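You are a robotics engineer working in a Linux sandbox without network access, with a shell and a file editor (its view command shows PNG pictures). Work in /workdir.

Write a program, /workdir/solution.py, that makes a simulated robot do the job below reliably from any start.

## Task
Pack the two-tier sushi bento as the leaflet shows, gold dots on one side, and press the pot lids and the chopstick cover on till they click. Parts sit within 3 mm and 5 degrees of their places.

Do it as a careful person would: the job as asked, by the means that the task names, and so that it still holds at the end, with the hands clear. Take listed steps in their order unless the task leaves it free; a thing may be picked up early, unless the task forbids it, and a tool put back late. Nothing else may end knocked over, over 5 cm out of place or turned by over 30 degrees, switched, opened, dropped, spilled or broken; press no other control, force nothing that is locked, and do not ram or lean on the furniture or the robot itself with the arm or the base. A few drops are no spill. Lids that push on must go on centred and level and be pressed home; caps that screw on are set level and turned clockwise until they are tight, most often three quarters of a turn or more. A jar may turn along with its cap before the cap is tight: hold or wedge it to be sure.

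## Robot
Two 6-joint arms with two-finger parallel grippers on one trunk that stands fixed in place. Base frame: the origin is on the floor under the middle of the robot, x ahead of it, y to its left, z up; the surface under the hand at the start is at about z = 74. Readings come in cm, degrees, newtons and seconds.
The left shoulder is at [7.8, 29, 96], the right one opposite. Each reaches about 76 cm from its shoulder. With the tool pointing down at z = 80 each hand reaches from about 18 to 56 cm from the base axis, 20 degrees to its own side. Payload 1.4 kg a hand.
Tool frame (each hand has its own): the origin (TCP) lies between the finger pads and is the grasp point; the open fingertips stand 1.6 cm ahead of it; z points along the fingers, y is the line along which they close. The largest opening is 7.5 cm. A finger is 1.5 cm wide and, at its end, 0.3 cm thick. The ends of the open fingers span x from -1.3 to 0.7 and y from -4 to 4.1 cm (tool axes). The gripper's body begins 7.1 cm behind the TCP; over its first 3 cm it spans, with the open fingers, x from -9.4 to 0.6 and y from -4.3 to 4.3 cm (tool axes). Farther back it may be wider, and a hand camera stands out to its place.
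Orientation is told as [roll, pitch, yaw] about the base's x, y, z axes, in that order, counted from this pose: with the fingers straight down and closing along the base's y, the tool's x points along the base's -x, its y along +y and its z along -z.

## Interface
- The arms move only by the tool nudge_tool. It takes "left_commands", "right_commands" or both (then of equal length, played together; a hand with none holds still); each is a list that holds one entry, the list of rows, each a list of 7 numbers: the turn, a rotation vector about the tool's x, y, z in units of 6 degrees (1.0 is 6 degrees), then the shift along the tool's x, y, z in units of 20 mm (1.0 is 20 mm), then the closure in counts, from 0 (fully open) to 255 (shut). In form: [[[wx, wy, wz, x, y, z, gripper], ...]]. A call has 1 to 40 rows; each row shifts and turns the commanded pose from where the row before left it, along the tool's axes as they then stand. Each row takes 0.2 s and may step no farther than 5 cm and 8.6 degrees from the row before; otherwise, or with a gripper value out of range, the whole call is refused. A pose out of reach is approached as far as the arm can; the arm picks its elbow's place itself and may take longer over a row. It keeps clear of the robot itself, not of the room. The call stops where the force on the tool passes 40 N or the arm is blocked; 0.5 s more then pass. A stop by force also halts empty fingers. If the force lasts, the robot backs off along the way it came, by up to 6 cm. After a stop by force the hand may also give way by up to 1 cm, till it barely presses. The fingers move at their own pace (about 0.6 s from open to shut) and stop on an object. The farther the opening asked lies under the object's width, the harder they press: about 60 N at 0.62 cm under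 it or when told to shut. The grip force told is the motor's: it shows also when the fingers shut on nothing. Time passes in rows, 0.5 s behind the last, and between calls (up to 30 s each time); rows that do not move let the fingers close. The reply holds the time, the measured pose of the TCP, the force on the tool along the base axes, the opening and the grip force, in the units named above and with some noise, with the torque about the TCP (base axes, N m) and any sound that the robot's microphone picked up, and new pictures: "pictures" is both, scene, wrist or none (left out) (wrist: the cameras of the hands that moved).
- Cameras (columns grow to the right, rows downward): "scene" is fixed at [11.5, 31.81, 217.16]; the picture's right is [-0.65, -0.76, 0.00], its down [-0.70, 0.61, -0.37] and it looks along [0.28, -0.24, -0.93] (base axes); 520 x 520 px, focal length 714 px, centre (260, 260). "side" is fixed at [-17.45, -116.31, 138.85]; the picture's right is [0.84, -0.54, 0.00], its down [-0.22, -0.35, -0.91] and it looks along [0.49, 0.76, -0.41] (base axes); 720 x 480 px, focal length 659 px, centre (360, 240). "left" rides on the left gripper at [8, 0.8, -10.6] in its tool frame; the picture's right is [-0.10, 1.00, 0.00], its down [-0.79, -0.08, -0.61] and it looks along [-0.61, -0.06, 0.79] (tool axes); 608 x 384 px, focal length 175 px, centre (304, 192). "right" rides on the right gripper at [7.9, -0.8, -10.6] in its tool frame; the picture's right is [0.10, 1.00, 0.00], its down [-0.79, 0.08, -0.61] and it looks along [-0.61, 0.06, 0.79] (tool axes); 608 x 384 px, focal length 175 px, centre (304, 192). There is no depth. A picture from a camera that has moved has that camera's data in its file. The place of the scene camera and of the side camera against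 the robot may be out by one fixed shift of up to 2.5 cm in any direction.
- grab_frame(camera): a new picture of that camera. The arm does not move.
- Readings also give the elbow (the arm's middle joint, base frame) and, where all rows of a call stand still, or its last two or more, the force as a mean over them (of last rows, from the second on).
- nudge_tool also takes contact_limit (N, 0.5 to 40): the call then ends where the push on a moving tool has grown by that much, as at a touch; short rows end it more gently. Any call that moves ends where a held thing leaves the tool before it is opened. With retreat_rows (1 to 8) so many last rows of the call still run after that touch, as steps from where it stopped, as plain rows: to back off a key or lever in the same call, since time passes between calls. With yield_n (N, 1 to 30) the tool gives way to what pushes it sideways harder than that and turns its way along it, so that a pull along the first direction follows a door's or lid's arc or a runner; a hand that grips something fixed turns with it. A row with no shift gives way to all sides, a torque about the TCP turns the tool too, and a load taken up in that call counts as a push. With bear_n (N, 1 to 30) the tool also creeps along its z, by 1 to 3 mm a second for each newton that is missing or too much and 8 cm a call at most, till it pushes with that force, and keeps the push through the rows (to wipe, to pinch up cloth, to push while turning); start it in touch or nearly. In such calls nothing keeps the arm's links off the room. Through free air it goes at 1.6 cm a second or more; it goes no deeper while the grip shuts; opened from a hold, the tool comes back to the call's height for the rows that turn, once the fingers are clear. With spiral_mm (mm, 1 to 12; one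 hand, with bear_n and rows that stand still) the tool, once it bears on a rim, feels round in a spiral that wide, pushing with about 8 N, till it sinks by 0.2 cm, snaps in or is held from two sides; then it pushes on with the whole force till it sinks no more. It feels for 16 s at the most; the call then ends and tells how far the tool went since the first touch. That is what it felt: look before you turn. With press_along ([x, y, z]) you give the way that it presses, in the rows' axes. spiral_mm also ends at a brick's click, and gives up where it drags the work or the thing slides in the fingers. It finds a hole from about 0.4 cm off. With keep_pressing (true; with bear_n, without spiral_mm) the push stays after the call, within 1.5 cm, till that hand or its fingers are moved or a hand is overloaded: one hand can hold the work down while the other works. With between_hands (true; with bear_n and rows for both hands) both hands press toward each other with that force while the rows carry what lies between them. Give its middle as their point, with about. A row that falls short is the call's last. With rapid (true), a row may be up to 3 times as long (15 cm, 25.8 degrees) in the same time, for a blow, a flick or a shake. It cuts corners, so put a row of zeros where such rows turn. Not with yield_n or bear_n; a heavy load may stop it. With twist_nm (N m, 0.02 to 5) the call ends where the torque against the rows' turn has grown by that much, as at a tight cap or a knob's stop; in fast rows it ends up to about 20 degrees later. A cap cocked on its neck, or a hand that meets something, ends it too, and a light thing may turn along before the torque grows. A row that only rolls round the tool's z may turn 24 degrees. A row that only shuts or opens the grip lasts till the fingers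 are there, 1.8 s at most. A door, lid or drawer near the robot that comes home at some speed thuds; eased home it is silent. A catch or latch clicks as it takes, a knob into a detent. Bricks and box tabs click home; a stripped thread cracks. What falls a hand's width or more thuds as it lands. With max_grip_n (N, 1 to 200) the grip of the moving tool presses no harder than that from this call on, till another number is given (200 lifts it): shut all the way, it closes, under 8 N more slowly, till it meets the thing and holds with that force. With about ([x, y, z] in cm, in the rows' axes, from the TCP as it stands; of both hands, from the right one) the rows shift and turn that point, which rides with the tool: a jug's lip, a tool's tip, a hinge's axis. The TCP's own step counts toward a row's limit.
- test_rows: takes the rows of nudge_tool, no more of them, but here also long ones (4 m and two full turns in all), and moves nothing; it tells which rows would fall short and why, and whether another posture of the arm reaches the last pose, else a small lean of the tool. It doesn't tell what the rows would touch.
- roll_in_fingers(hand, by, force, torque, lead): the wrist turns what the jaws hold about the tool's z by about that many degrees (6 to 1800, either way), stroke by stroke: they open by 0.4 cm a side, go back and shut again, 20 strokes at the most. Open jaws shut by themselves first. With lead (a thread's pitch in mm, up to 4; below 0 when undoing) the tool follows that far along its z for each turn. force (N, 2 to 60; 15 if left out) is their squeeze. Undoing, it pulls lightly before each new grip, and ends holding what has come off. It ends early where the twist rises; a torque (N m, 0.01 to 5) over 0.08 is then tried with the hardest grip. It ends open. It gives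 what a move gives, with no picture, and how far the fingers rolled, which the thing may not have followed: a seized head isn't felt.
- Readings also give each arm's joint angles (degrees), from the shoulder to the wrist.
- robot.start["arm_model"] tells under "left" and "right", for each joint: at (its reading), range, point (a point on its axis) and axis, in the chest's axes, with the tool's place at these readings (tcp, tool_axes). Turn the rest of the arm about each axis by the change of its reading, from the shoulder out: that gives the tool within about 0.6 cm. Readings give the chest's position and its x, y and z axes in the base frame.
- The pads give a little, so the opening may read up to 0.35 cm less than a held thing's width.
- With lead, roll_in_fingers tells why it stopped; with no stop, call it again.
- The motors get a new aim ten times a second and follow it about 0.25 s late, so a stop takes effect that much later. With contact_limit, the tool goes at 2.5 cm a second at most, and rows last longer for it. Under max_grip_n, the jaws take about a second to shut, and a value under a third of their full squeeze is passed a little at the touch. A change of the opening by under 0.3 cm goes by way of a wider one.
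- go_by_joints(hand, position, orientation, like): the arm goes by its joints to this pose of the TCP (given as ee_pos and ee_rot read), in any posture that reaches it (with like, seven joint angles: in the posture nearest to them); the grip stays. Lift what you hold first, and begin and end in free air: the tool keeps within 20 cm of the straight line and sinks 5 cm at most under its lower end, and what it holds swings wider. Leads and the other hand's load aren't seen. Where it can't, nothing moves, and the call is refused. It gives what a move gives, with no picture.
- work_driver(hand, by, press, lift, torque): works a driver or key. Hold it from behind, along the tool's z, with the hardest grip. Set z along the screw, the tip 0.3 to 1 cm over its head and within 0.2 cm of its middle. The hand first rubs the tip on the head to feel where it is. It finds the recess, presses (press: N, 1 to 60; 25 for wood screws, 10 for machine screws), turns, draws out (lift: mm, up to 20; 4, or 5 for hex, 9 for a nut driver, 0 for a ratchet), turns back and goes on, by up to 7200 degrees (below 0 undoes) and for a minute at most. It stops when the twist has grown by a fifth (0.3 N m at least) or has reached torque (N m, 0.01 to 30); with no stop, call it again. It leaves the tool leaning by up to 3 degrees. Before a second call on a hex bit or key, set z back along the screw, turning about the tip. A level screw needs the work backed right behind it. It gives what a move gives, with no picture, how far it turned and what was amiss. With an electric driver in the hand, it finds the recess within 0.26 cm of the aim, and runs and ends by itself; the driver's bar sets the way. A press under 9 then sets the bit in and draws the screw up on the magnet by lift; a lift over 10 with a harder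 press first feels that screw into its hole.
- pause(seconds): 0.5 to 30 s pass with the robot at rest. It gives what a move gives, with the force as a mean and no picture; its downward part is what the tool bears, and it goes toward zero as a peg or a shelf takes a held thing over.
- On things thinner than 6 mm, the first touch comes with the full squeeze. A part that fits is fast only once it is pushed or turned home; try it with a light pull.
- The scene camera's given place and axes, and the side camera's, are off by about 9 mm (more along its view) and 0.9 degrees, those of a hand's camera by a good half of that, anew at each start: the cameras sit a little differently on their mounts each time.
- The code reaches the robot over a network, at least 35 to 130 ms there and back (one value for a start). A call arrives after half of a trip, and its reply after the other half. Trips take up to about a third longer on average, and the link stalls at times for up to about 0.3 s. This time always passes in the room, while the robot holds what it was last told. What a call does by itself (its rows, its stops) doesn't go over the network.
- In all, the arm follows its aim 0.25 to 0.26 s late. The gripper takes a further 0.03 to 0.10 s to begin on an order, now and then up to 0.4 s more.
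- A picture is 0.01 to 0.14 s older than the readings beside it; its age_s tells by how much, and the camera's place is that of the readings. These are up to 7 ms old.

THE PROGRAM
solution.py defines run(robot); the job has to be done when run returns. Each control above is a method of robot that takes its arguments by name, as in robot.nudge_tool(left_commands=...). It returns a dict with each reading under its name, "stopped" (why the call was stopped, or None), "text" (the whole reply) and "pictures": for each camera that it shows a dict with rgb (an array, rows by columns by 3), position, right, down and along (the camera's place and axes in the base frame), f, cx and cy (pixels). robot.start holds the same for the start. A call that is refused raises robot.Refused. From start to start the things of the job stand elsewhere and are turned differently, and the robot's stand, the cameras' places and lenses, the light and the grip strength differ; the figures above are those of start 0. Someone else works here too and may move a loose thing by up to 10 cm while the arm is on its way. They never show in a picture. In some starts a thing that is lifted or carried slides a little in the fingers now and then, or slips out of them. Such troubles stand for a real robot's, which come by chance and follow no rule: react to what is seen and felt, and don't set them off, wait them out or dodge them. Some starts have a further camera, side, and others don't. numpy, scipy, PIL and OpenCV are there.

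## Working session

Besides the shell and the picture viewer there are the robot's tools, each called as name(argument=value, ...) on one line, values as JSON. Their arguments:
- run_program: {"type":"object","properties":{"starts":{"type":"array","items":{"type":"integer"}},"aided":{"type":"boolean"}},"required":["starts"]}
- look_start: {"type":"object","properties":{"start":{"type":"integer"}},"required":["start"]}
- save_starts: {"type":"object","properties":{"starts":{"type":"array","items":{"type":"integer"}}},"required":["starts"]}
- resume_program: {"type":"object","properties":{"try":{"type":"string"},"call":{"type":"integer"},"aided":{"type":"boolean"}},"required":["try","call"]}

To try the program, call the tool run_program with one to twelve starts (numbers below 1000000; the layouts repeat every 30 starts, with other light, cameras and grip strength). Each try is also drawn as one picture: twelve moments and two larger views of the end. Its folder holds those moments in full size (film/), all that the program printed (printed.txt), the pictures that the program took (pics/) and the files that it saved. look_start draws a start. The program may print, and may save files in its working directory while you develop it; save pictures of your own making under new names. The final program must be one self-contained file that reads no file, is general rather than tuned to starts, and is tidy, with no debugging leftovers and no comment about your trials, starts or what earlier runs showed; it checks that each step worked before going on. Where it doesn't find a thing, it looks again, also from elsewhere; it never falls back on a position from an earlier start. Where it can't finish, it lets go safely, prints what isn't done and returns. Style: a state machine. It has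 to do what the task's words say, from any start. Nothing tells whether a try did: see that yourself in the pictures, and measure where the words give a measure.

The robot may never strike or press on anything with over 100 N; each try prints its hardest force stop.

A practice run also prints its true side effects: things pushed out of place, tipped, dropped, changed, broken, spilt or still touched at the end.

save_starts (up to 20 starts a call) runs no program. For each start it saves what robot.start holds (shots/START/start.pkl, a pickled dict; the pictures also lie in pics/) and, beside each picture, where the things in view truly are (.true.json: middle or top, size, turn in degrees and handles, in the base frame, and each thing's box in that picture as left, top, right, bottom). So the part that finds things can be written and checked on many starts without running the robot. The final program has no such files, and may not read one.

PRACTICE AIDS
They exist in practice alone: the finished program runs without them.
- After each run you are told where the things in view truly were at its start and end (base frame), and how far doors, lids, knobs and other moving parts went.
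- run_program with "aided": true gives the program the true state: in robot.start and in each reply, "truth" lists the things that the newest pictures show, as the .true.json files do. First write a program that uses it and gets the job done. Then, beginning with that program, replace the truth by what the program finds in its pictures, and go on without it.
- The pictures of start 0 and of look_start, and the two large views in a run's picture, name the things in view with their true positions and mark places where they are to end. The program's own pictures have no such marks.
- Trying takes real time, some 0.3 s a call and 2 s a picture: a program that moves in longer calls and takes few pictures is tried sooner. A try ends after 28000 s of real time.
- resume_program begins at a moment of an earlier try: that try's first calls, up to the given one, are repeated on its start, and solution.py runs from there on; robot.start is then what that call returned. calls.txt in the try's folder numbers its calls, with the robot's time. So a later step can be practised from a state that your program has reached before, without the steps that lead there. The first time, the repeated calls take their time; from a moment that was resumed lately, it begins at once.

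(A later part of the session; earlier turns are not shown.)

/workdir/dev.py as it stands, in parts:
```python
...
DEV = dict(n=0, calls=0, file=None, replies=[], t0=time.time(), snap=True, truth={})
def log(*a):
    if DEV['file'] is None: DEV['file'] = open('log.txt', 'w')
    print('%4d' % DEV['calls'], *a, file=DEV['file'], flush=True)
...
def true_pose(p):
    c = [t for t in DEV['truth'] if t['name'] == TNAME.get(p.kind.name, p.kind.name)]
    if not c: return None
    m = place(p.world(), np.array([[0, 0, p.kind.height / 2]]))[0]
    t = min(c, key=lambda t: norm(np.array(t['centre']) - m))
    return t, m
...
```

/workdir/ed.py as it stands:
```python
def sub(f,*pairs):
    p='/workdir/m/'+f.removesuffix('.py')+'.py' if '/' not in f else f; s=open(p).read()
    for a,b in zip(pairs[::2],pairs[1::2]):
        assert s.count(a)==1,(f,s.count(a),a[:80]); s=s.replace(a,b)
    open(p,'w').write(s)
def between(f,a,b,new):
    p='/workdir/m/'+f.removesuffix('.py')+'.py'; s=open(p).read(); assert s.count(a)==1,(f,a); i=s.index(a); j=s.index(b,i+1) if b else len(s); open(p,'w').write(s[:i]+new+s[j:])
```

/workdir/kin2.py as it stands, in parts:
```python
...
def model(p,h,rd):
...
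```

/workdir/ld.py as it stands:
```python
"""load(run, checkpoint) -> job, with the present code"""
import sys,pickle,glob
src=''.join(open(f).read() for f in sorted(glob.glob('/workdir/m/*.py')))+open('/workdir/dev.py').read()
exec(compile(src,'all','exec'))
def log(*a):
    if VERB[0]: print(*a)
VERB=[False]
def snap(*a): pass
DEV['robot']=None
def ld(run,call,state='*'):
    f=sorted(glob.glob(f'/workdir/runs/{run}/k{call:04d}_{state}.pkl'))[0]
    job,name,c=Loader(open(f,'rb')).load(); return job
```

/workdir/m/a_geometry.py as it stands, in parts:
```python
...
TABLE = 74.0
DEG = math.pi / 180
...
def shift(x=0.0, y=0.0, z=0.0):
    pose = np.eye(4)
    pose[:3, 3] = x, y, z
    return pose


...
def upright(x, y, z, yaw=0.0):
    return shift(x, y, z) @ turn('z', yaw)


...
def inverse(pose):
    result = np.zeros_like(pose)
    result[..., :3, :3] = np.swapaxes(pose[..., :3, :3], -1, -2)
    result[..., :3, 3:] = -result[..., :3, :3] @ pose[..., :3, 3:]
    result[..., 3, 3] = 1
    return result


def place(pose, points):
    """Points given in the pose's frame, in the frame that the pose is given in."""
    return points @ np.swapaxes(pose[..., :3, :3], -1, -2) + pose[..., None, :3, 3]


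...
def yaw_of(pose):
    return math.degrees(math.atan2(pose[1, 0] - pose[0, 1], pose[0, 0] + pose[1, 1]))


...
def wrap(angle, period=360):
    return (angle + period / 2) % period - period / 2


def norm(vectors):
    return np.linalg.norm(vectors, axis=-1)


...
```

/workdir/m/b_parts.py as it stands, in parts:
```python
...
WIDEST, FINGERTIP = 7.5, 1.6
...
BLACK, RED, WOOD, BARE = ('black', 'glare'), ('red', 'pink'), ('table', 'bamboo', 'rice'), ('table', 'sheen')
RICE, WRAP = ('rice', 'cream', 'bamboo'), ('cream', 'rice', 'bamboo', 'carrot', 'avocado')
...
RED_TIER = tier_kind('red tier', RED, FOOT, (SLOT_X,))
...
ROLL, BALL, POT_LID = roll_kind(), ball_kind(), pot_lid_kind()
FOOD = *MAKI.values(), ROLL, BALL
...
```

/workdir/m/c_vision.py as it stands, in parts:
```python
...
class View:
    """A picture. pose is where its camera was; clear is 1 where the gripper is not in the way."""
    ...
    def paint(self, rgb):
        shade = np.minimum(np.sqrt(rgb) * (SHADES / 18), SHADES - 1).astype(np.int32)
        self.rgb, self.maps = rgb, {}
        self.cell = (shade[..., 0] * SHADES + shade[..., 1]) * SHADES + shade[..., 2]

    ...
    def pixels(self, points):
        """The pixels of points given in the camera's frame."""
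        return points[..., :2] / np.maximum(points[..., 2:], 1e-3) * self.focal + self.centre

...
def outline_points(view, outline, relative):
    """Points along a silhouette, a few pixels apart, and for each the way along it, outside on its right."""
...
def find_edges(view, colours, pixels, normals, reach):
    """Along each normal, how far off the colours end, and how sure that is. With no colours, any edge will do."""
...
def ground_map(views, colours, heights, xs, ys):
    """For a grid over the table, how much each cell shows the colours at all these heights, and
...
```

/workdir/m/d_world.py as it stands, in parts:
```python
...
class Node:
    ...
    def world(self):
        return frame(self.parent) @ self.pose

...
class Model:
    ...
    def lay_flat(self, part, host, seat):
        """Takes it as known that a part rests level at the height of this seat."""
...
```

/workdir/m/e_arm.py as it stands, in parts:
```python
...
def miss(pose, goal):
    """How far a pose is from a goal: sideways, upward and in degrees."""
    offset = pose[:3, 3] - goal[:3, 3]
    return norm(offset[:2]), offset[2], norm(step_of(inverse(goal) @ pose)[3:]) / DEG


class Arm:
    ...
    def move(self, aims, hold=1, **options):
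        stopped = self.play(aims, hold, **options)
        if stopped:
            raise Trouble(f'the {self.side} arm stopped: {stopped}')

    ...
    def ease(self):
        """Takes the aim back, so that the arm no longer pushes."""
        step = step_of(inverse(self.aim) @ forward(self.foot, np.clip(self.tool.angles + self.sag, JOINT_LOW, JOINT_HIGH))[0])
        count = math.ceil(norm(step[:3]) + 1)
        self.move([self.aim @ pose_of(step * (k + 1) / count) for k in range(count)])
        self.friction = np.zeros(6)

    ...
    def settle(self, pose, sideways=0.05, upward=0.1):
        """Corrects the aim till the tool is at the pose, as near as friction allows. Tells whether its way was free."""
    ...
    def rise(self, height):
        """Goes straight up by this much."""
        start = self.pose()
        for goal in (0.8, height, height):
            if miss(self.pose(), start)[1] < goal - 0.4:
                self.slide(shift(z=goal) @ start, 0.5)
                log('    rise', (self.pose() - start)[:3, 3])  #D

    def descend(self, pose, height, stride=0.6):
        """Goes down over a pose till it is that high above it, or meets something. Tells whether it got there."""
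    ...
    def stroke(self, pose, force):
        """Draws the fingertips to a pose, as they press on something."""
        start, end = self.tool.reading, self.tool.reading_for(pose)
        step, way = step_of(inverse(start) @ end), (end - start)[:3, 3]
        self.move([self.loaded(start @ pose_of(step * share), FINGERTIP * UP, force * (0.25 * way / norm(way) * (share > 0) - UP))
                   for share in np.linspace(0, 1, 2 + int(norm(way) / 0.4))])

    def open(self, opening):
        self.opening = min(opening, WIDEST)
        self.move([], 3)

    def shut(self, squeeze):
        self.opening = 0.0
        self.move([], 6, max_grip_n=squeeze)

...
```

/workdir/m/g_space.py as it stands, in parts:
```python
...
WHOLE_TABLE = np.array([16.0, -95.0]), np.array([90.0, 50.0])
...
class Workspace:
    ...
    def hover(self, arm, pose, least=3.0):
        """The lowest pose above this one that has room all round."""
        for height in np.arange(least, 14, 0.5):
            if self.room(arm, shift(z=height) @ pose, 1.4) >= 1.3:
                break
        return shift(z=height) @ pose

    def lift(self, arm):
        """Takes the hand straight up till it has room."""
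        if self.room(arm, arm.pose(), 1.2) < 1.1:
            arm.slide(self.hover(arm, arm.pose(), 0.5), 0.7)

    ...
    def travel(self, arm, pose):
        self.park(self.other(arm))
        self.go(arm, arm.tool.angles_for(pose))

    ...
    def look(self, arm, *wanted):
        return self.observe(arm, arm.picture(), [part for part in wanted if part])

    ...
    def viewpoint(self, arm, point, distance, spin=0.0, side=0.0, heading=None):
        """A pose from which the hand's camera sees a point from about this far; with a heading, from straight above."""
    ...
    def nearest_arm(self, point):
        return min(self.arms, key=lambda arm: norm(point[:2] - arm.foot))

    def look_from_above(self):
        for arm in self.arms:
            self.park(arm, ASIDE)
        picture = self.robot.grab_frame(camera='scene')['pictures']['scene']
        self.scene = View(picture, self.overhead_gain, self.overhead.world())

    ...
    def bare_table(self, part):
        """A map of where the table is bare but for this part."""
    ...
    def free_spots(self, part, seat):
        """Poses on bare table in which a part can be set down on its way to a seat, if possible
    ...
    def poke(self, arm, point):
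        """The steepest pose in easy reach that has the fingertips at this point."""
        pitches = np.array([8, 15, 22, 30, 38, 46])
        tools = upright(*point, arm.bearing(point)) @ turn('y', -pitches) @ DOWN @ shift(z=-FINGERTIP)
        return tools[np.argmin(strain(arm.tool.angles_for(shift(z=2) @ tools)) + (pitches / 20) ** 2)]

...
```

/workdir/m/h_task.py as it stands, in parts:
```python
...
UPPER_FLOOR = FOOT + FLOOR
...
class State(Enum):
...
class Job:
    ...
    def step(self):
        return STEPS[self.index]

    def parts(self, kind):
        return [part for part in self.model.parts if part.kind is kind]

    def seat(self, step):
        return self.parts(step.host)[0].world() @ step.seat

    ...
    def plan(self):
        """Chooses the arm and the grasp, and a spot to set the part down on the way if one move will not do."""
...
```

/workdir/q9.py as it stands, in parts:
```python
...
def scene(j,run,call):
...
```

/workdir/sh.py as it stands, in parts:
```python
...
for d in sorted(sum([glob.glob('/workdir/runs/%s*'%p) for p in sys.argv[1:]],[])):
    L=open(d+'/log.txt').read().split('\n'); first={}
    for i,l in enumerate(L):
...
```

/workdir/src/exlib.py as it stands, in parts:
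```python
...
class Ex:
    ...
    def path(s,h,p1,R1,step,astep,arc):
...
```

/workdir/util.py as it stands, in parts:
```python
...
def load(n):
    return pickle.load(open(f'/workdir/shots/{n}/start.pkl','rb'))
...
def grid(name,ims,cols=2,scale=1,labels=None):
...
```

```bash
cd /workdir && for r in runs/03[123]_*; do awk '/STATE GRASP.*roll/{g=1} /TRUTH rice paper roll/{t=$NF} g&&/ width /{printf "%s w%s t%s | ", FILENAME, $3, t; g=0}' $r/log.txt | sed 's|runs/||g; s|/log.txt||g'; done | tr '|' '\n' | awk '{split($3,a,"/"); print $2, a[2], $1}' | sort | tr '\n' ';' | sed 's/_start/:/g'; python - <<'E'
import json,glob
t=json.load(open(sorted(glob.glob('/workdir/shots/28/**/*scene*.true.json',recursive=True))[0]))
t=t['things'] if isinstance(t,dict) else t
print([x for x in t if 'roll' in x['name']])
import collections
for s in range(30):
    t=json.load(open(sorted(glob.glob(f'/workdir/shots/{s}/**/*scene*.true.json',recursive=True))[0])); t=t['things'] if isinstance(t,dict) else t
    print(s,[x.get('tilt') for x in t if 'roll' in x['name']],end=' ')
E
cat > /tmp/crop.py <<'E'
import sys,pickle,glob,os,numpy as np,cv2
from PIL import Image
from util import grid
def pic(run,call):
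    L=pickle.load(open(f'/workdir/runs/{run}/replies.pkl','rb')); cnt={}
    for n,a,o in L:
        for c,p in o['pictures'].items():
            k=cnt.get(c,0); cnt[c]=k+1
            if o['call']==call:
                F=sorted(glob.glob(f'/workdir/runs/{run}/pics/*_{c}.png'),key=lambda f:int(os.path.basename(f).split('_')[0]))
                return np.array(Image.open(F[k]))[...,:3]
if __name__=='__main__':
    ims=[]
    for a in sys.argv[1:]:
        r,c=a.split(':'); im=pic(r,int(c)); ims.append(cv2.resize(im[90:290,204:404],None,fx=2.2,fy=2.2,interpolation=cv2.INTER_CUBIC))
    grid('a',ims,3,1)
E
grep "snap.*roll" runs/033_start21/log.txt | awk '{print $1}' | tr '\n' ' '
```

```text
  ;w3.26 0 032:7;w3.28 24 032:3;w3.34 0 033:24;w3.36 0 032:20;w3.36 0 032:22;w3.36 0 032:22;w3.36 0 032:22;w3.36 0 032:23;w3.36 0 033:13;w3.36 0 033:21;w3.36 0 033:25;w3.36 0 033:27;w3.37 0 032:26;w3.37 0 032:3;w3.37 0 032:7;w3.37 0 033:27;w3.38 0 032:10;w3.38 0 032:14;w3.38 0 032:5;w3.38 15 032:8;w3.38 24 032:8;w3.38 5 033:2;w3.38 6 033:15;w3.39 0 033:1;w3.4 0 032:22;w3.4 0 033:21;w3.4 0 033:24;w3.4 24 032:7;w3.43 24 032:20;w3.43 24 033:28;[{'name': 'rice paper roll', 'centre': [63.2, 21.9, 75.5], 'size': [3.4, 9.0, 3.0], 'yaw': 180.0, 'tilt': 24, 'foot_top_z': [73.5, 77.6], 'box': [48, 290, 89, 337]}]
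0 [0] 1 [0] 2 [5] 3 [24] 4 [11] 5 [0] 6 [9] 7 [0] 8 [15] 9 [0] 10 [0] 11 [0] 12 [0] 13 [0] 14 [0] 15 [6] 16 [0] 17 [31] 18 [0] 19 [0] 20 [24] 21 [0] 22 [0] 23 [0] 24 [9] 25 [0] 26 [0] 27 [0] 28 [24] 29 [0] 1294 1300 1304 1313 1318 1336 1338 1340 1346 1352 1355 1361 1369 1375 1377 1385 1389 1396 1460 
```

```bash
cd /workdir && export OMP_NUM_THREADS=1 && cat > /tmp/crop2.py <<'E'
import sys; sys.path.insert(0,'/tmp')
from crop import *
ims=[]
for a in sys.argv[1:]:
    r,c=a.split(':'); im=pic(r,int(c)); ims.append(cv2.resize(im[60:300,184:424],None,fx=1.8,fy=1.8,interpolation=cv2.INTER_CUBIC))
grid('a',ims,3,1)
E
grep "snap.*roll" runs/032_start8/log.txt | awk '{print $1}' | tr '\n' ' '; python /tmp/crop2.py 033_start28:1565 033_start28:1582 033_start28:1649 033_start21:1294 033_start21:1304 033_start21:1396
```

```text
900 904 908 918 924 927 934 944 956 958 962 970 972 974 980 986 996 999 1006 1013 1019 1021 1028 1145 
```

View /workdir/v/a.png

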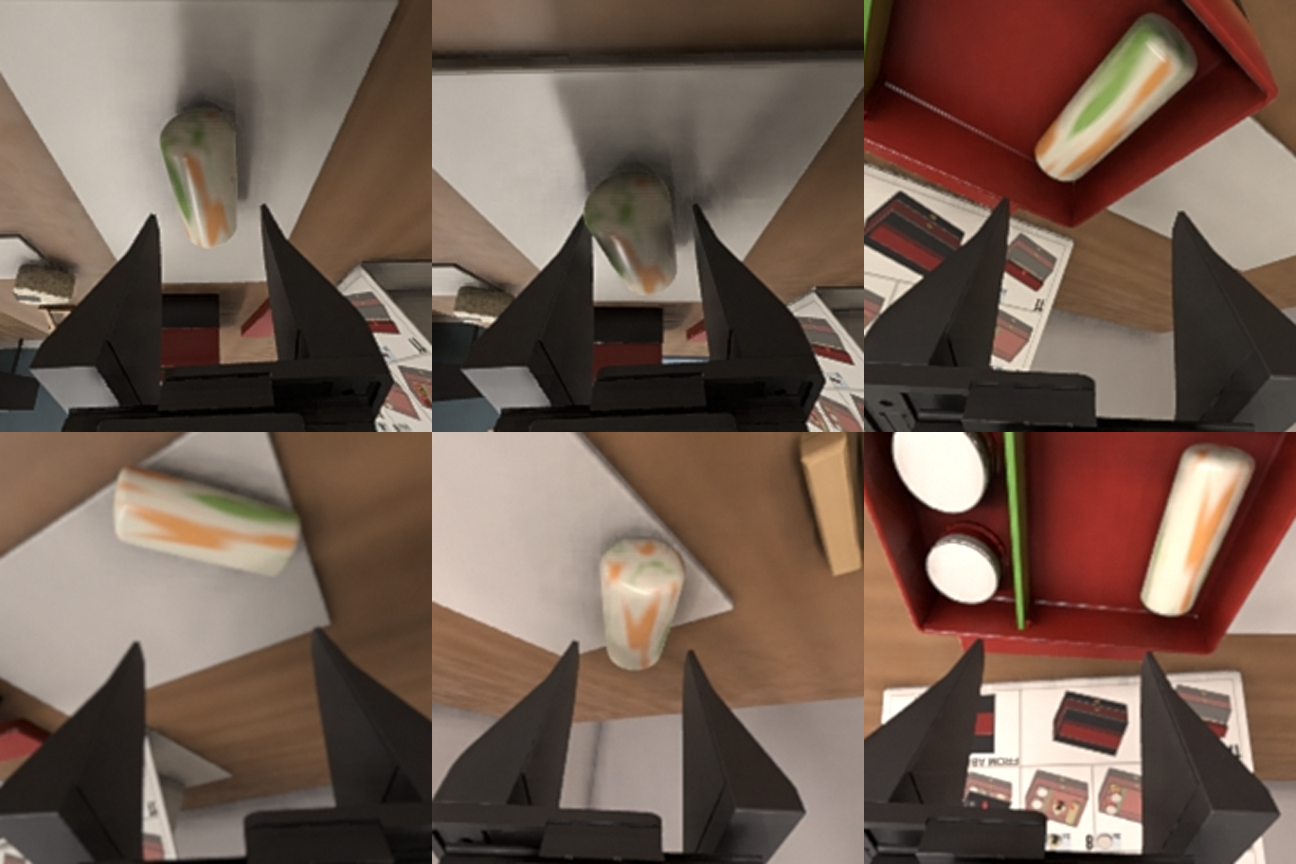

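```bash
cd /workdir && export OMP_NUM_THREADS=1 && python - <<'E'
from ed import sub
sub('b_parts', "BLACK, RED, WOOD, BARE = ('black', 'glare'), ('red', 'pink'), ('table', 'bamboo', 'rice'), ('table', 'sheen')\n",
"BLACK, RED, WOOD = ('black', 'glare'), ('red', 'pink'), ('table', 'bamboo', 'rice')\nBARE, BOARD = ('table', 'sheen'), ('white', 'glare', 'cream')\n")
sub('g_space', '''    def bare_table(self, part):
        """A map of where the table is bare but for this part."""
        xs, ys = (np.arange(a, b, 0.5, np.float32) for a, b in zip(*WHOLE_TABLE))
        bare = ground_map([self.scene], BARE, [TABLE], xs, ys)[0]
        bare = (cv2.medianBlur(bare, 3) > 0.5).astype(np.uint8)
''','''    def bare(self, colours, part):
        """A map of where a surface of these colours is bare but for this part."""
        xs, ys = (np.arange(a, b, 0.5, np.float32) for a, b in zip(*WHOLE_TABLE))
        bare = ground_map([self.scene], colours, [TABLE], xs, ys)[0]
        bare = (cv2.medianBlur(bare, 3) > 0.5).astype(np.uint8)
''',
'''        """Poses on bare table in which a part can be set down on its way to a seat, if possible
        with bare table behind them for a low hand, and away from the spots that have given trouble."""
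        self.look_from_above()
        bare = self.bare_table(part)
        inside = cv2.fillConvexPoly(np.zeros_like(bare), self.extent, 1)
        room, clear = (cv2.distanceTransform(area, cv2.DIST_L2, 5) / 2 for area in (bare * inside, bare))
''','''        """Poses on the table or, for food, on the board in which a part can be set down on its way to a seat,
        if possible with bare table behind them for a low hand, and away from the spots that have given trouble."""
        self.look_from_above()
        bare, board, both = (self.bare(colours, part) for colours in (BARE, BOARD, BARE + BOARD))
        inside = cv2.fillConvexPoly(np.zeros_like(bare), self.extent, 1)
        room, clear, on_board, on_both = (cv2.distanceTransform(area, cv2.DIST_L2, 5) / 2
                                          for area in (bare * inside, bare, board * inside, both))
        if part.kind in FOOD:
            room = np.maximum(room, np.minimum(on_board + 0.3 * part.kind.radius, on_both) * (on_board > 2))
''',
"start, bare = part.world(), self.bare_table(part).astype(np.float32)","start, bare = part.world(), self.bare(BARE, part).astype(np.float32)")
sub('h_task', "        if abs(miss(part.world(), seat)[1]) > above or", "        if not -2.5 * above < miss(part.world(), seat)[1] < above or")
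E
cat > /tmp/t1.py <<'E'
from q9 import *
from util import grid
ims=[]
for run,call in (('033_start16',1286),('033_start18',1806),('033_start18',1494),('033_start28',1513),('033_start1',279),('033_start21',447)):
    j=ld(run,call,'PLAN'); scene(j,run,call+4); sp=j.space; p=j.part; seat=j.seat(j.step); a=sp.right
    S=sp.free_spots(p,seat); t=time.time(); s=j.plan()
    print(run,p,p.world()[:2,3],[s[:2,3] for s in S[::6 if p.kind is ROLL else 1]],s,j.move.arm.side,round(j.move.cost,1),j.move.host,j.move.seat[:2,3],round(time.time()-t))
    im=np.dstack([sp.bare(c,p)*200 for c in (BARE,BOARD,BARE+BOARD)]).astype(np.uint8); cv2.polylines(im,[sp.extent],True,(255,255,255),1)
    ims+=[cv2.resize(im.transpose(1,0,2)[:148,::-1][::-1],None,fx=1.6,fy=1.6,interpolation=0)]
grid('a',ims,2,1)
E
python /tmp/t1.py
```

```text
033_start16 rice paper roll [60.49  4.87] [array([58.5,  2. ]), array([58.,  7.]), array([60.5, 12. ]), array([57.5, 16. ]), array([62.5, -1. ])] State.APPROACH right 9.2 None [58.5  2. ] 4
033_start18 rice paper roll [46.21 19.83] [array([54.5,  6. ]), array([56.5, 12. ]), array([56., 17.]), array([53.5, 21.5]), array([67.5, 22.5])] State.APPROACH left 7.9 None [54.5  6. ] 5
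033_start18 rice paper roll [76.72 13.71] [array([58.5,  5. ]), array([59.5, 10. ]), array([60., 15.]), array([60., 20.]), array([55. , 12.5])] State.APPROACH left 18.5 None [58.5  5. ] 5
033_start28 rice paper roll [63.17 22.75] [array([53.5, 13.5]), array([55. , 18.5]), array([56.5,  9.5]), array([51.,  9.]), array([57. , 23.5])] State.APPROACH left 9.4 None [51.  9.] 4Traceback (most recent call last):
  File "/tmp/t1.py", line 5, in <module>
    j=ld(run,call,'PLAN'); scene(j,run,call+4); sp=j.space; p=j.part; seat=j.seat(j.step); a=sp.right
  File "/workdir/ld.py", line 11, in ld
    f=sorted(glob.glob(f'/workdir/runs/{run}/k{call:04d}_{state}.pkl'))[0]
      ~~~~~~~~~~~~~~~~~~~~~~~~~~~~~~~~~~~~~~~~~~~~~~~~~~~~~~~~~~~~~~~~~^^^
IndexError: list index out of range
```

```bash
cd /workdir && cat x_skip.py x_last.py x_short.py; cat build.py; sed -n 1,60p m/a_geometry.py
```

```text
def hook(job, state):
    if state.name == 'CHOOSE' and not any(job.placed):
        for i in range(8): job.placed[i] = True
    if state.name == 'FINISH' and not all(job.placed) and not any(a.held for a in job.space.arms) and not job.step.kind.large:
        log('SKIP', job.step.kind.name); job.placed[job.index] = job.part or True
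        return State.CHOOSE
    return state


def hook(job, state):
    if state.name == 'CHOOSE' and not any(job.placed):
        for i in list(range(8)) + list(range(9, 16)): job.placed[i] = True
    return state
PATIENCE = 3
PATIENCE = 4
import glob,sys,re
src=''.join(open(f).read() for f in sorted(glob.glob('/workdir/m/*.py')))
if sys.argv[1:2]==['final']:
    src=''.join(l for l in src.splitlines(True) if not l.rstrip().endswith('#D'))
else:
    src+=''.join('\n'+open(f).read() for f in sys.argv[1:])+open('/workdir/dev.py').read()
open('/workdir/solution.py','w').write(src); compile(src,'s','exec'); print(len(src.splitlines()),'lines')
"""Packs the two-tier sushi bento as the leaflet shows.

The program keeps a model of the table: every part has a pose with an uncertainty, and so have the
arms' joint errors and the cameras' mounts. Each picture corrects that model through the outlines of
the parts. A state machine takes the leaflet's steps in order; for each one it looks, plans a grasp,
carries the part, aligns it by sight, sets it in and checks the result.

Lengths are in cm and angles in degrees, but for rotation vectors, which are in radians.
"""
import copy
import math
from collections import namedtuple
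from enum import Enum, auto
from functools import lru_cache
from heapq import heappop, heappush
from itertools import product

import cv2
import numpy as np
from scipy.spatial import ConvexHull
from scipy.spatial.transform import Rotation

TABLE = 74.0
DEG = math.pi / 180
UP = np.array([0.0, 0.0, 1.0])


# ---------------------------------------------------------------------------------------- poses

def shift(x=0.0, y=0.0, z=0.0):
    pose = np.eye(4)
    pose[:3, 3] = x, y, z
    return pose


def turn(axis, degrees):
    """The pose that turns about 'x', 'y' or 'z'; an array of angles gives an array of poses."""
    angle = np.radians(degrees)
    i, j = {'x': (1, 2), 'y': (2, 0), 'z': (0, 1)}[axis]
    pose = np.tile(np.eye(4), np.shape(angle) + (1, 1))
    pose[..., i, i] = pose[..., j, j] = np.cos(angle)
    pose[..., j, i] = np.sin(angle)
    pose[..., i, j] = -np.sin(angle)
    return pose


def upright(x, y, z, yaw=0.0):
    return shift(x, y, z) @ turn('z', yaw)


def pose_of(step):
    """The pose of a step: a shift followed by a rotation vector."""
    pose = shift(*step[:3])
    pose[:3, :3] = cv2.Rodrigues(np.array(step[3:], float))[0]
    return pose


def step_of(pose):
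    return np.r_[pose[:3, 3], Rotation.from_matrix(pose[:3, :3]).as_rotvec()]
```

```bash
cd /workdir && cat > x_roll.py <<'E'
PATIENCE = 3
def x_views(job, tag):
    space, part = job.space, job.part; host = job.parts(RED_TIER)[0]
    point = (part.world() @ shift(z=1.5))[:3, 3]; arm = space.nearest_arm(point); space.lift(arm); arm.opening = WIDEST
    for side in (-45, -30, 0, 30, 45):
        pose = space.viewpoint(arm, point, 14, 0, side, wrap(yaw_of(part.world()) + 90, 180))
        if pose is None: continue
        space.travel(arm, pose); space.look(arm, host, part); v = space.recent[-1]
        t = true_pose(part)[0]
        DEV.setdefault('X', []).append((tag, side, v.rgb.astype(np.float16), v.clear > 0.5, v.pose, v.focal, v.centre, part.world(), host.world(), t, true_pose(host)[0]))
    pickle.dump(DEV['X'], open('xv.pkl', 'wb'))
def x_stroke(job, dx):
    space, part = job.space, job.part; host = job.parts(RED_TIER)[0]
    job.model.lay_flat(part, host, job.step.seat)
    arm = space.nearest_arm(part.world()[:3, 3]); way = host.world()[:3, 0] * dx
    top = lambda: place(part.world(), np.array([[0, 0, 3.0]]))[0] - 0.15 * way
    tool = space.poke(arm, top()); arm.shut(20); space.travel(arm, space.hover(arm, tool, 2)); space.look(arm, host, part)
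    tool = space.poke(arm, top()); arm.descend(tool, 0.5); arm.settle(shift(z=0.5) @ tool, 0.1, 0.2); arm.descend(tool, -1.0, 0.4)
    start = arm.pose(); t0 = true_pose(part)[0]; log('X at', (start - tool)[:3, 3])
    arm.stroke(shift(*way) @ start, 3); log('X moved', (arm.pose() - start)[:3, 3], way)
    arm.ease(); arm.rise(2.0); space.look(arm, host, part); t1 = true_pose(part)[0]
    log('X STROKE', dx, t0['tilt'], t1['tilt'], np.array(t1['centre']) - t0['centre'], t1['yaw'] - t0['yaw'])
def hook(job, state):
    if state.name == 'CHOOSE' and not any(job.placed):
        for i in list(range(8)) + list(range(9, 14)) + list(range(15, 20)): job.placed[i] = True
    if state.name == 'CHECK' and job.part.kind is ROLL:
        try:
            x_views(job, 0)
            for k, dx in enumerate((1.3, -1.3, -1.3)):
                x_stroke(job, dx); x_views(job, k + 1)
        except Trouble as e: log('X TROUBLE', e)
        job.placed[14] = True
        return State.FINISH
    return state
E
python build.py x_roll.py
```

```text
2604 lines
```

run_program(starts=[28,8,16,18,17,3], aided=true)

```text
start 28: the program ran to its end; ended at 471 s after 206 calls; force stops 0; side effects: none; picture: runs/034_start28/film.png
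truly, at the start (base frame, cm): black bento tier middle [48.9, -10.2, 76.1], turned -91.0 degrees; red bento tier middle [59.5, -34.2, 76.4], turned -83.0 degrees; bento divider middle [33.3, 28.2, 75.9], turned -60.0 degrees; bento divider middle [36.1, 29.8, 75.9], turned -60.0 degrees; bento divider middle [38.8, 31.4, 75.9], turned -60.0 degrees; carrot maki middle [54.3, 38.4, 75.3], turned 29.0 degrees; carrot maki middle [52.0, 5.4, 75.9], turned 118.0 degrees; avocado maki middle [68.8, 13.8, 75.3], turned -126.0 degrees; avocado maki middle [50.2, 18.6, 75.9], turned -144.0 degrees; cabbage maki middle [60.1, 3.7, 75.7], turned 117.0 degrees; cabbage maki middle [54.7, 30.6, 75.9], turned -74.0 degrees; rice paper roll middle [63.2, 21.9, 75.5], turned 180.0 degrees; rice ball middle [39.2, 7.5, 75.8], turned -110.0 degrees; peanut sauce pot middle [29.5, -58.2, 75.1], turned -70.0 degrees; chilli sauce pot middle [35.8, -50.9, 75.1], turned -77.0 degrees; bento lid middle [40.5, -33.3, 75.2], turned -96.0 degrees
truly, at the end (base frame, cm): black bento tier middle [48.9, -10.2, 76.1], turned -91.0 degrees; red bento tier middle [48.8, -10.2, 80.0], turned -91.0 degrees; bento divider middle [33.3, 28.2, 75.9], turned -60.0 degrees; bento divider middle [36.1, 29.8, 75.9], turned -60.0 degrees; bento divider middle [38.8, 31.4, 75.9], turned -60.0 degrees; carrot maki middle [54.3, 38.4, 75.3], turned 29.0 degrees; carrot maki middle [52.0, 5.4, 75.9], turned 118.0 degrees; avocado maki middle [68.8, 13.8, 75.3], turned -126.0 degrees; avocado maki middle [50.2, 18.6, 75.9], turned -144.0 degrees; cabbage maki middle [60.1, 3.7, 75.7], turned 117.0 degrees; cabbage maki middle [54.7, 30.6, 75.9], turned -74.0 degrees; rice paper roll middle [63.2,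 21.9, 75.5], turned 180.0 degrees; rice ball middle [39.2, 7.5, 75.8], turned -110.0 degrees; peanut sauce pot middle [29.5, -58.2, 75.1], turned -70.0 degrees; chilli sauce pot middle [35.8, -50.9, 75.1], turned -77.0 degrees; bento lid middle [40.5, -33.3, 75.2], turned -96.0 degrees
Not done: rice paper roll
Because the fingers met something on their way to the rice paper roll

start 8: the program ran to its end; ended at 581 s after 310 calls; force stops 0; side effects: none; picture: runs/034_start8/film.png
truly, at the start (base frame, cm): black bento tier middle [42.3, -10.9, 76.1], turned -88.0 degrees; red bento tier middle [55.5, -37.6, 76.4], turned -92.0 degrees; bento divider middle [30.0, 31.1, 75.9], turned -97.0 degrees; bento divider middle [33.2, 30.7, 75.9], turned -97.0 degrees; bento divider middle [36.4, 30.3, 75.9], turned -97.0 degrees; carrot maki middle [31.0, 4.1, 75.6], turned 170.0 degrees; carrot maki middle [37.8, 6.1, 75.3], turned 64.0 degrees; avocado maki middle [45.6, 30.1, 75.9], turned -76.0 degrees; avocado maki middle [62.0, 32.7, 75.3], turned 49.0 degrees; cabbage maki middle [32.7, 12.8, 75.8], turned 170.0 degrees; cabbage maki middle [50.5, 3.6, 75.7], turned 73.0 degrees; rice paper roll middle [59.0, 6.6, 75.6], turned 20.0 degrees; rice ball middle [68.0, 18.8, 75.3], turned -15.0 degrees; peanut sauce pot middle [28.9, -54.8, 75.1], turned -45.0 degrees; chilli sauce pot middle [55.3, -56.9, 75.1], turned -132.0 degrees; bento lid middle [34.4, -34.8, 75.2], turned -83.0 degrees
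truly, at the end (base frame, cm): black bento tier middle [42.3, -10.8, 76.1], turned -88.0 degrees; red bento tier middle [42.3, -10.7, 80.0], turned -88.0 degrees; bento divider middle [30.0, 31.1, 75.9], turned -97.0 degrees; bento divider middle [33.2, 30.7, 75.9], turned -97.0 degrees; bento divider middle [36.4, 30.3, 75.9], turned -97.0 degrees; carrot maki middle [31.0, 4.1, 75.6], turned 170.0 degrees; carrot maki middle [37.8, 6.1, 75.3], turned 64.0 degrees; avocado maki middle [45.6, 30.1, 75.9], turned -76.0 degrees; avocado maki middle [62.0, 32.7, 75.3], turned 49.0 degrees; cabbage maki middle [32.7, 12.8, 75.8], turned 170.0 degrees; cabbage maki middle [50.5, 3.6, 75.7], turned 74.0 degrees; rice paper roll middle [42.0, -3.9, 80.1], turned 91.0 degrees; rice ball middle [68.0, 18.8, 75.3], turned -15.0 degrees; peanut sauce pot middle [28.9, -54.8, 75.1], turned -45.0 degrees; chilli sauce pot middle [55.3, -56.9, 75.1], turned -132.0 degrees; bento lid middle [34.4, -34.8, 75.2], turned -83.0 degrees

start 16: the program ran to its end; ended at 592 s after 305 calls; force stops 0; side effects: none; picture: runs/034_start16/film.png
truly, at the start (base frame, cm): black bento tier middle [50.8, -19.5, 76.1], turned -88.0 degrees; red bento tier middle [61.3, -42.9, 76.4], turned -95.0 degrees; bento divider middle [39.9, 20.3, 75.9], turned -91.0 degrees; bento divider middle [43.1, 20.3, 75.9], turned -91.0 degrees; bento divider middle [46.3, 20.2, 75.9], turned -91.0 degrees; carrot maki middle [50.7, 12.6, 75.7], turned 171.0 degrees; carrot maki middle [32.4, 5.8, 75.3], turned 42.0 degrees; avocado maki middle [35.3, -4.8, 75.3], turned -120.0 degrees; avocado maki middle [61.1, 11.6, 75.9], turned -98.0 degrees; cabbage maki middle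 [48.4, -5.2, 75.3], turned 7.0 degrees; cabbage maki middle [76.3, 19.7, 75.3], turned -64.0 degrees; rice paper roll middle [60.3, 4.9, 76.1], turned -91.0 degrees; rice ball middle [41.4, 5.8, 75.6], turned -1.0 degrees; peanut sauce pot middle [33.0, -52.1, 75.1], turned 93.0 degrees; chilli sauce pot middle [58.5, -66.1, 75.1], turned 38.0 degrees; bento lid middle [44.2, -44.4, 75.2], turned -96.0 degrees
truly, at the end (base frame, cm): black bento tier middle [50.8, -19.5, 76.1], turned -88.0 degrees; red bento tier middle [50.8, -19.4, 80.0], turned -88.0 degrees; bento divider middle [39.9, 20.3, 75.9], turned -91.0 degrees; bento divider middle [43.1, 20.3, 75.9], turned -91.0 degrees; bento divider middle [46.3, 20.2, 75.9], turned -91.0 degrees; carrot maki middle [50.6, 12.6, 75.7], turned 171.0 degrees; carrot maki middle [32.4, 5.8, 75.3], turned 42.0 degrees; avocado maki middle [35.3, -4.8, 75.3], turned -120.0 degrees; avocado maki middle [61.1, 11.6, 75.9], turned -98.0 degrees; cabbage maki middle [48.4, -5.2, 75.3], turned 7.0 degrees; cabbage maki middle [76.3, 19.7, 75.3], turned -64.0 degrees; rice paper roll middle [50.2, -12.3, 80.1], turned -88.0 degrees; rice ball middle [41.4, 5.8, 75.6], turned -1.0 degrees; peanut sauce pot middle [33.0, -52.1, 75.1], turned 93.0 degrees; chilli sauce pot middle [58.5, -66.1, 75.1], turned 38.0 degrees; bento lid middle [44.2, -44.4, 75.2], turned -96.0 degrees

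start 18: the program ran to its end; ended at 649 s after 310 calls; force stops 0; side effects: none; picture: runs/034_start18/film.png
truly, at the start (base frame, cm): black bento tier middle [54.5, -13.9, 76.1], turned -91.0 degrees; red bento tier middle [58.3, -42.8, 76.4], turned -94.0 degrees; bento divider middle [39.0, 20.1, 75.9], turned -88.0 degrees; bento divider middle [42.2, 20.3, 75.9], turned -88.0 degrees; bento divider middle [45.4, 20.4, 75.9], turned -88.0 degrees; carrot maki middle [61.8, 0.4, 75.9], turned -43.0 degrees; carrot maki middle [52.9, 13.3, 75.9], turned -66.0 degrees; avocado maki middle [53.5, 4.6, 75.9], turned -180.0 degrees; avocado maki middle [74.6, 22.1, 75.3], turned 50.0 degrees; cabbage maki middle [56.2, 35.0, 75.3], turned -126.0 degrees; cabbage maki middle [57.2, 21.3, 75.9], turned 148.0 degrees; rice paper roll middle [77.1, 13.1, 75.5], turned -173.0 degrees; rice ball middle [41.4, 8.2, 75.8], turned 50.0 degrees; peanut sauce pot middle [42.1, -64.8, 75.1], turned -41.0 degrees; chilli sauce pot middle [40.8, -57.8, 75.1], turned 96.0 degrees; bento lid middle [40.1, -38.3, 75.2], turned -97.0 degrees
truly, at the end (base frame, cm): black bento tier middle [54.4, -13.9, 76.1], turned -90.0 degrees; red bento tier middle [54.5, -14.0, 80.0], turned -90.0 degrees; bento divider middle [39.0, 20.1, 75.9], turned -88.0 degrees; bento divider middle [42.2, 20.3, 75.9], turned -88.0 degrees; bento divider middle [45.4, 20.4, 75.9], turned -88.0 degrees; carrot maki middle [61.8, 0.4, 75.9], turned -43.0 degrees; carrot maki middle [52.9, 13.3, 75.9], turned -66.0 degrees; avocado maki middle [53.5, 4.6, 75.9], turned -180.0 degrees; avocado maki middle [74.6, 22.1, 75.3], turned 50.0 degrees; cabbage maki middle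 [56.2, 35.0, 75.3], turned -126.0 degrees; cabbage maki middle [57.2, 21.3, 75.9], turned 148.0 degrees; rice paper roll middle [58.5, 13.8, 76.1], turned -130.0 degrees; rice ball middle [41.4, 8.2, 75.8], turned 50.0 degrees; peanut sauce pot middle [42.1, -64.8, 75.1], turned -41.0 degrees; chilli sauce pot middle [40.8, -57.8, 75.1], turned 96.0 degrees; bento lid middle [40.1, -38.3, 75.2], turned -97.0 degrees
Not done: rice paper roll
Because the rice paper roll is out of reach

start 17: the program ran to its end; ended at 592 s after 305 calls; force stops 0; side effects: none; picture: runs/034_start17/film.png
truly, at the start (base frame, cm): black bento tier middle [47.3, -31.7, 76.1], turned -94.0 degrees; red bento tier middle [65.7, -62.1, 76.4], turned 95.0 degrees; bento divider middle [31.4, 3.2, 75.9], turned -63.0 degrees; bento divider middle [34.2, 4.7, 75.9], turned -63.0 degrees; bento divider middle [37.1, 6.1, 75.9], turned -63.0 degrees; carrot maki middle [72.3, 3.4, 75.3], turned -16.0 degrees; carrot maki middle [41.5, -5.8, 75.6], turned -80.0 degrees; avocado maki middle [60.7, 2.5, 75.9], turned 104.0 degrees; avocado maki middle [68.9, 13.3, 75.3], turned -148.0 degrees; cabbage maki middle [54.8, 3.7, 75.9], turned 175.0 degrees; cabbage maki middle [44.9, 11.4, 75.6], turned -144.0 degrees; rice paper roll middle [63.0, -9.2, 75.9], turned -39.0 degrees; rice ball middle [40.1, -14.3, 75.8], turned 116.0 degrees; peanut sauce pot middle [32.4, -69.6, 75.1], turned 15.0 degrees; chilli sauce pot middle [32.7, -77.2, 75.1], turned -156.0 degrees; bento lid middle [39.5, -54.0, 75.2], turned -90.0 degrees
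truly, at the end (base frame, cm): black bento tier middle [47.3, -31.7, 76.1], turned -94.0 degrees; red bento tier middle [47.2, -31.6, 80.0], turned -94.0 degrees; bento divider middle [31.4, 3.2, 75.9], turned -63.0 degrees; bento divider middle [34.2, 4.7, 75.9], turned -63.0 degrees; bento divider middle [37.1, 6.1, 75.9], turned -63.0 degrees; carrot maki middle [72.3, 3.4, 75.3], turned -16.0 degrees; carrot maki middle [41.5, -5.8, 75.6], turned -80.0 degrees; avocado maki middle [60.7, 2.5, 75.9], turned 104.0 degrees; avocado maki middle [68.9, 13.3, 75.3], turned -148.0 degrees; cabbage maki middle [54.8, 3.7, 75.9], turned 175.0 degrees; cabbage maki middle [44.9, 11.4, 75.6], turned -144.0 degrees; rice paper roll middle [47.5, -24.2, 80.1], turned -96.0 degrees; rice ball middle [40.1, -14.3, 75.8], turned 116.0 degrees; peanut sauce pot middle [32.4, -69.6, 75.1], turned 15.0 degrees; chilli sauce pot middle [32.7, -77.2, 75.1], turned -156.0 degrees; bento lid middle [39.5, -54.0, 75.2], turned -90.0 degrees

start 3: the program ran to its end; ended at 488 s after 256 calls; force stops 0; side effects: none; picture: runs/034_start3/film.png
truly, at the start (base frame, cm): black bento tier middle [49.1, -21.3, 76.1], turned -95.0 degrees; red bento tier middle [56.7, -47.8, 76.4], turned -83.0 degrees; bento divider middle [30.4, 17.7, 75.9], turned -87.0 degrees; bento divider middle [33.5, 17.9, 75.9], turned -87.0 degrees; bento divider middle [36.7, 18.1, 75.9], turned -87.0 degrees; carrot maki middle [59.3, -2.1, 75.9], turned -13.0 degrees; carrot maki middle [44.2, 21.1, 75.6], turned 0.0 degrees; avocado maki middle [30.8, -7.4, 75.3], turned -135.0 degrees; avocado maki middle [29.9, 5.7, 75.3], turned 92.0 degrees; cabbage maki middle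 [53.2, -3.4, 75.9], turned -134.0 degrees; cabbage maki middle [56.2, 27.8, 75.3], turned -78.0 degrees; rice paper roll middle [43.4, -0.6, 75.5], turned 177.0 degrees; rice ball middle [46.6, 11.5, 75.9], turned 179.0 degrees; peanut sauce pot middle [31.7, -59.0, 75.1], turned 1.0 degrees; chilli sauce pot middle [44.5, -62.9, 75.1], turned 96.0 degrees; bento lid middle [38.8, -44.4, 75.2], turned -83.0 degrees
truly, at the end (base frame, cm): black bento tier middle [49.1, -21.3, 76.1], turned -95.0 degrees; red bento tier middle [49.2, -21.3, 80.0], turned -95.0 degrees; bento divider middle [30.4, 17.7, 75.9], turned -87.0 degrees; bento divider middle [33.5, 17.9, 75.9], turned -87.0 degrees; bento divider middle [36.7, 18.1, 75.9], turned -87.0 degrees; carrot maki middle [59.3, -2.1, 75.9], turned -13.0 degrees; carrot maki middle [44.2, 21.1, 75.6], turned 0.0 degrees; avocado maki middle [30.8, -7.4, 75.3], turned -135.0 degrees; avocado maki middle [29.9, 5.7, 75.3], turned 92.0 degrees; cabbage maki middle [53.2, -3.4, 75.9], turned -134.0 degrees; cabbage maki middle [56.2, 27.8, 75.3], turned -78.0 degrees; rice paper roll middle [50.1, -13.7, 80.1], turned 85.0 degrees; rice ball middle [46.6, 11.5, 75.9], turned 179.0 degrees; peanut sauce pot middle [31.7, -59.0, 75.1], turned 1.0 degrees; chilli sauce pot middle [44.5, -62.9, 75.1], turned 96.0 degrees; bento lid middle [38.8, -44.4, 75.2], turned -83.0 degrees
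```

```bash
cd /workdir; for s in 8 16 17 3; do echo "== $s"; grep -h "X \|TROUBLE" runs/034_start$s/log.txt | sed 's/  */ /g' | cut -c1-120; done; for s in 28 18; do echo "== $s"; grep -h "TROUBLE\| move \| drag " runs/034_start$s/log.txt | sed 's/  */ /g' | cut -c1-150; done
```

```text
== 8
 245 X at [ 0.06 -0.03 0.02]
 246 X moved [ 0.05 -1.38 -0.1 ] [ 0.05 -1.3 0. ]
 250 X STROKE 1.3 0 24 [ 0. -0.7 0. ] 0.0
 271 X at [0.04 0.08 0.18]
 272 X moved [-0.13 1.38 -0.19] [-0.05 1.3 -0. ]
 276 X STROKE -1.3 24 0 [0. 0.7 0. ] 0.0
 295 X at [ 0.04 -0.02 0.11]
 296 X moved [-0.18 1.38 -0.01] [-0.05 1.3 0. ]
 300 X STROKE -1.3 0 24 [0. 0.6 0. ] 0.0
== 16
 232 X at [0.16 0.15 0.25]
 233 X moved [-0. -1.5 -0.19] [ 0.05 -1.3 0. ]
 237 X STROKE 1.3 0 24 [ 0.1 -0.7 0. ] 0.0
 261 X at [0.23 0. 0.33]
 262 X moved [-0.25 1.31 -0.27] [-0.05 1.3 -0. ]
 266 X STROKE -1.3 24 0 [-0.1 1. 0. ] 0.0
 287 X at [-0.05 0.03 0.16]
 288 X moved [-0.23 1.58 -0.05] [-0.06 1.3 -0. ]
 292 X STROKE -1.3 0 24 [-0.1 0.7 0. ] 0.0
== 17
 231 X at [0.08 0.08 0.11]
 232 X moved [-0.12 -1.09 -0.04] [-0.1 -1.3 0. ]
 236 X STROKE 1.3 24 24 [ 0. -0.4 0. ] 1.0
 259 X at [-0.08 0.07 0.13]
 260 X moved [-0.21 1.42 -0.13] [ 0.1 1.3 -0. ]
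 264 X STROKE -1.3 24 0 [-0.1 1. 0. ] -2.0
 289 X at [ 0.14 -0.02 0.15]
 290 X moved [ 0.04 1.52 -0.06] [ 0.1 1.3 -0. ]
 294 X STROKE -1.3 0 24 [0.1 0.7 0. ] 0.0
== 3
 186 X at [-0.12 0.06 0.08]
 187 X moved [-0.18 -1.56 -0.28] [-0.12 -1.29 -0. ]
 191 X STROKE 1.3 24 0 [-0.1 -0.5 0. ] 0.0
 214 X at [ 0.01 0. -0.03]
 215 X moved [0.05 1.4 0.04] [0.12 1.29 0. ]
 219 X STROKE -1.3 0 24 [0.1 0.7 0. ] 0.0
 242 X at [0.25 0.04 0.13]
 243 X moved [ 0.09 1.28 -0.08] [0.12 1.29 0. ]
 247 X STROKE -1.3 24 24 [0.2 0.8 0. ] 0.0
== 28
 48 move red tier right 0.7 black tier [ 0.05 -6.62 4.4 7.81 -0. 178.9 ]
 126 move rice paper roll left 9.4 None [ -0.31 0. 2.35 15.61 -15.61 -88.54]
 139 TROUBLE the fingers met something on their way to the rice paper roll
 146 move rice paper roll left 9.3 None [ -0.31 -0. 2.35 -15.61 -15.61 88.54]
 164 TROUBLE the fingers met something on their way to the rice paper roll
 171 move rice paper roll left 10.5 None [ -0.29 2.41 2.29 3.96 -27.27 -90.6 ]
 184 TROUBLE the fingers met something on their way to the rice paper roll
 191 move rice paper roll left 12.5 None [ -0.31 -0. 2.35 -15.61 -15.61 88.54]
 204 TROUBLE the fingers met something on their way to the rice paper roll
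== 18
 48 move red tier right 0.8 black tier [ 0.05 -6.62 4.4 7.81 -0. 178.9 ]
 112 move red tier right 0.3 black tier [ 0.05 -6.62 4.4 7.81 -0. 178.9 ]
 163 move rice paper roll left 27.9 None [ -1.31 2.41 2.49 30.59 -52.55 -88.85]
 210 drag 2 [-19.67 52.47 66. 22.52 1.81 -54.08] [ 0.64 -0.17 4.59] [-0.97 0.27 0. ]
 239 drag 2 [-23.54 50.95 64.87 33.09 1.21 -53.83] [-0.1 -1.24 4.71] [-0.39 0.91 0. ]
 266 TROUBLE the rice paper roll does not come nearer
 272 drag 2 [-21.41 49.68 67.07 28.27 0.59 -25.48] [-0.18 -1.21 4.66] [-0.39 0.91 0. ]
 298 TROUBLE the rice paper roll does not come nearer
 304 TROUBLE the rice paper roll is out of reach
 309 TROUBLE the rice paper roll is out of reach
```

```bash
cd /workdir && export OMP_NUM_THREADS=1 && cat > /tmp/t2.py <<'E'
from ld import *
for s in (8,16,17,3):
    X=pickle.load(open(f'/workdir/runs/034_start{s}/xv.pkl','rb')); rows={}
    for tag,side,rgb,clear,pose,f,c,P,H,t,th in X:
        v=View.__new__(View); v.paint(rgb.astype(np.float32)); v.clear=clear.astype(np.float32); v.pose,v.focal,v.centre=pose,f,c
        # level pose on the floor, axes like the host's
        L=inverse(H)@P@shift(z=1.5); Q=H@upright(L[0,3],L[1,3],UPPER_FLOOR,wrap(yaw_of(L),180))
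        rel=inverse(pose)@Q; o=ROLL.outlines[0]; pts,al=outline_points(v,o,rel); k=np.abs(pts[:,1])<3.3; pts,al=pts[k],al[k]
        X3=place(rel,pts); px=v.pixels(X3); n=np.cross(X3,al@rel[:3,:3].T)[:,:2]; n/=norm(n)[:,None]
        off,sure=find_edges(v,WRAP,px,n,5); cm=off*norm(X3)/f*(X3[:,2]/norm(X3))**2*0+off*X3[:,2]/f
        eye=inverse(rel)[:3,3]; th_=math.degrees(math.atan2(eye[0],eye[2]-1.5))
        sg=np.sign(pts[:,0]*math.cos(th_*DEG)-(pts[:,2]-1.5)*math.sin(th_*DEG))
        e=[np.median(cm[(sg==q)&(sure>.5)]) if ((sg==q)&(sure>.5)).sum()>4 else np.nan for q in (-1,1)]
        rows.setdefault((tag,t['tilt']),[]).append('%4.0f:%5.2f(%4.1f)'%(th_,sum(e),norm(eye)))
    for k,r in rows.items(): print(s,k,' '.join(r))
E
python /tmp/t2.py
```

```text
8 (0, 0)  -37:-0.46(20.6)    4:-0.20(21.0)   32: 0.04(25.1)   49:-0.16(24.7)
8 (1, 24)  -36:-0.10(20.8)    4: 0.05(21.1)   32: 0.11(25.1)   49:-0.17(24.6)
8 (2, 0)  -37:-0.41(20.6)    4:-0.14(20.8)   33: 0.06(25.0)   49:-0.23(24.5)
8 (3, 24)  -39:-0.39(20.6)    4:-0.03(20.7)   33:-0.19(24.6)   52:-0.20(24.2)
16 (0, 0)  -65:  nan(20.5)  -33:-0.43(21.1)    3: 0.07(20.9)   39: 0.02(21.1)   50:-0.17(24.8)
16 (1, 24)  -65:  nan(20.3)  -33:-0.28(20.5)    3: 0.01(20.9)   35: 0.10(24.6)   51: 0.19(24.6)
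16 (2, 0)  -67:  nan(20.0)  -34:-0.46(20.6)    3: 0.05(20.9)   39: 0.02(21.0)   51:-0.11(23.5)
16 (3, 24)  -66:  nan(20.1)  -33:-0.29(20.9)    3:-0.02(20.7)   36:-0.18(24.6)   51:-0.18(23.4)
17 (0, 24)  -49:  nan(21.3)  -30:-0.48(21.1)    2:-0.01(21.8)   33: 0.11(24.9)   48: 0.22(24.8)
17 (1, 24)  -49:-0.40(21.1)  -30:-0.28(21.2)    2: 0.02(21.3)   33: 0.12(24.9)   48: 0.22(24.9)
17 (2, 0)  -49:  nan(21.1)  -30:-0.71(20.9)    3: 0.05(21.5)   33: 0.05(24.8)   52:-0.20(24.6)
17 (3, 24)  -50:  nan(20.9)  -31:-0.36(21.0)    3:-0.01(21.0)   33:-0.15(24.8)   48:-0.21(24.9)
3 (0, 24)  -37:-0.36(21.5)    3:-0.01(21.9)   32:-0.19(25.9)   46:-0.23(25.8)
3 (1, 0)  -33:-0.38(21.1)    3:-0.04(21.7)   32: 0.07(25.9)   47:-0.00(25.6)
3 (2, 24)  -38:-0.17(21.2)    3: 0.01(21.8)   32:-0.17(25.8)   47:-0.25(25.6)
3 (3, 24)  -38:  nan(21.3)    3:-0.04(21.6)   32:-0.23(25.8)   47:-0.28(25.6)
```

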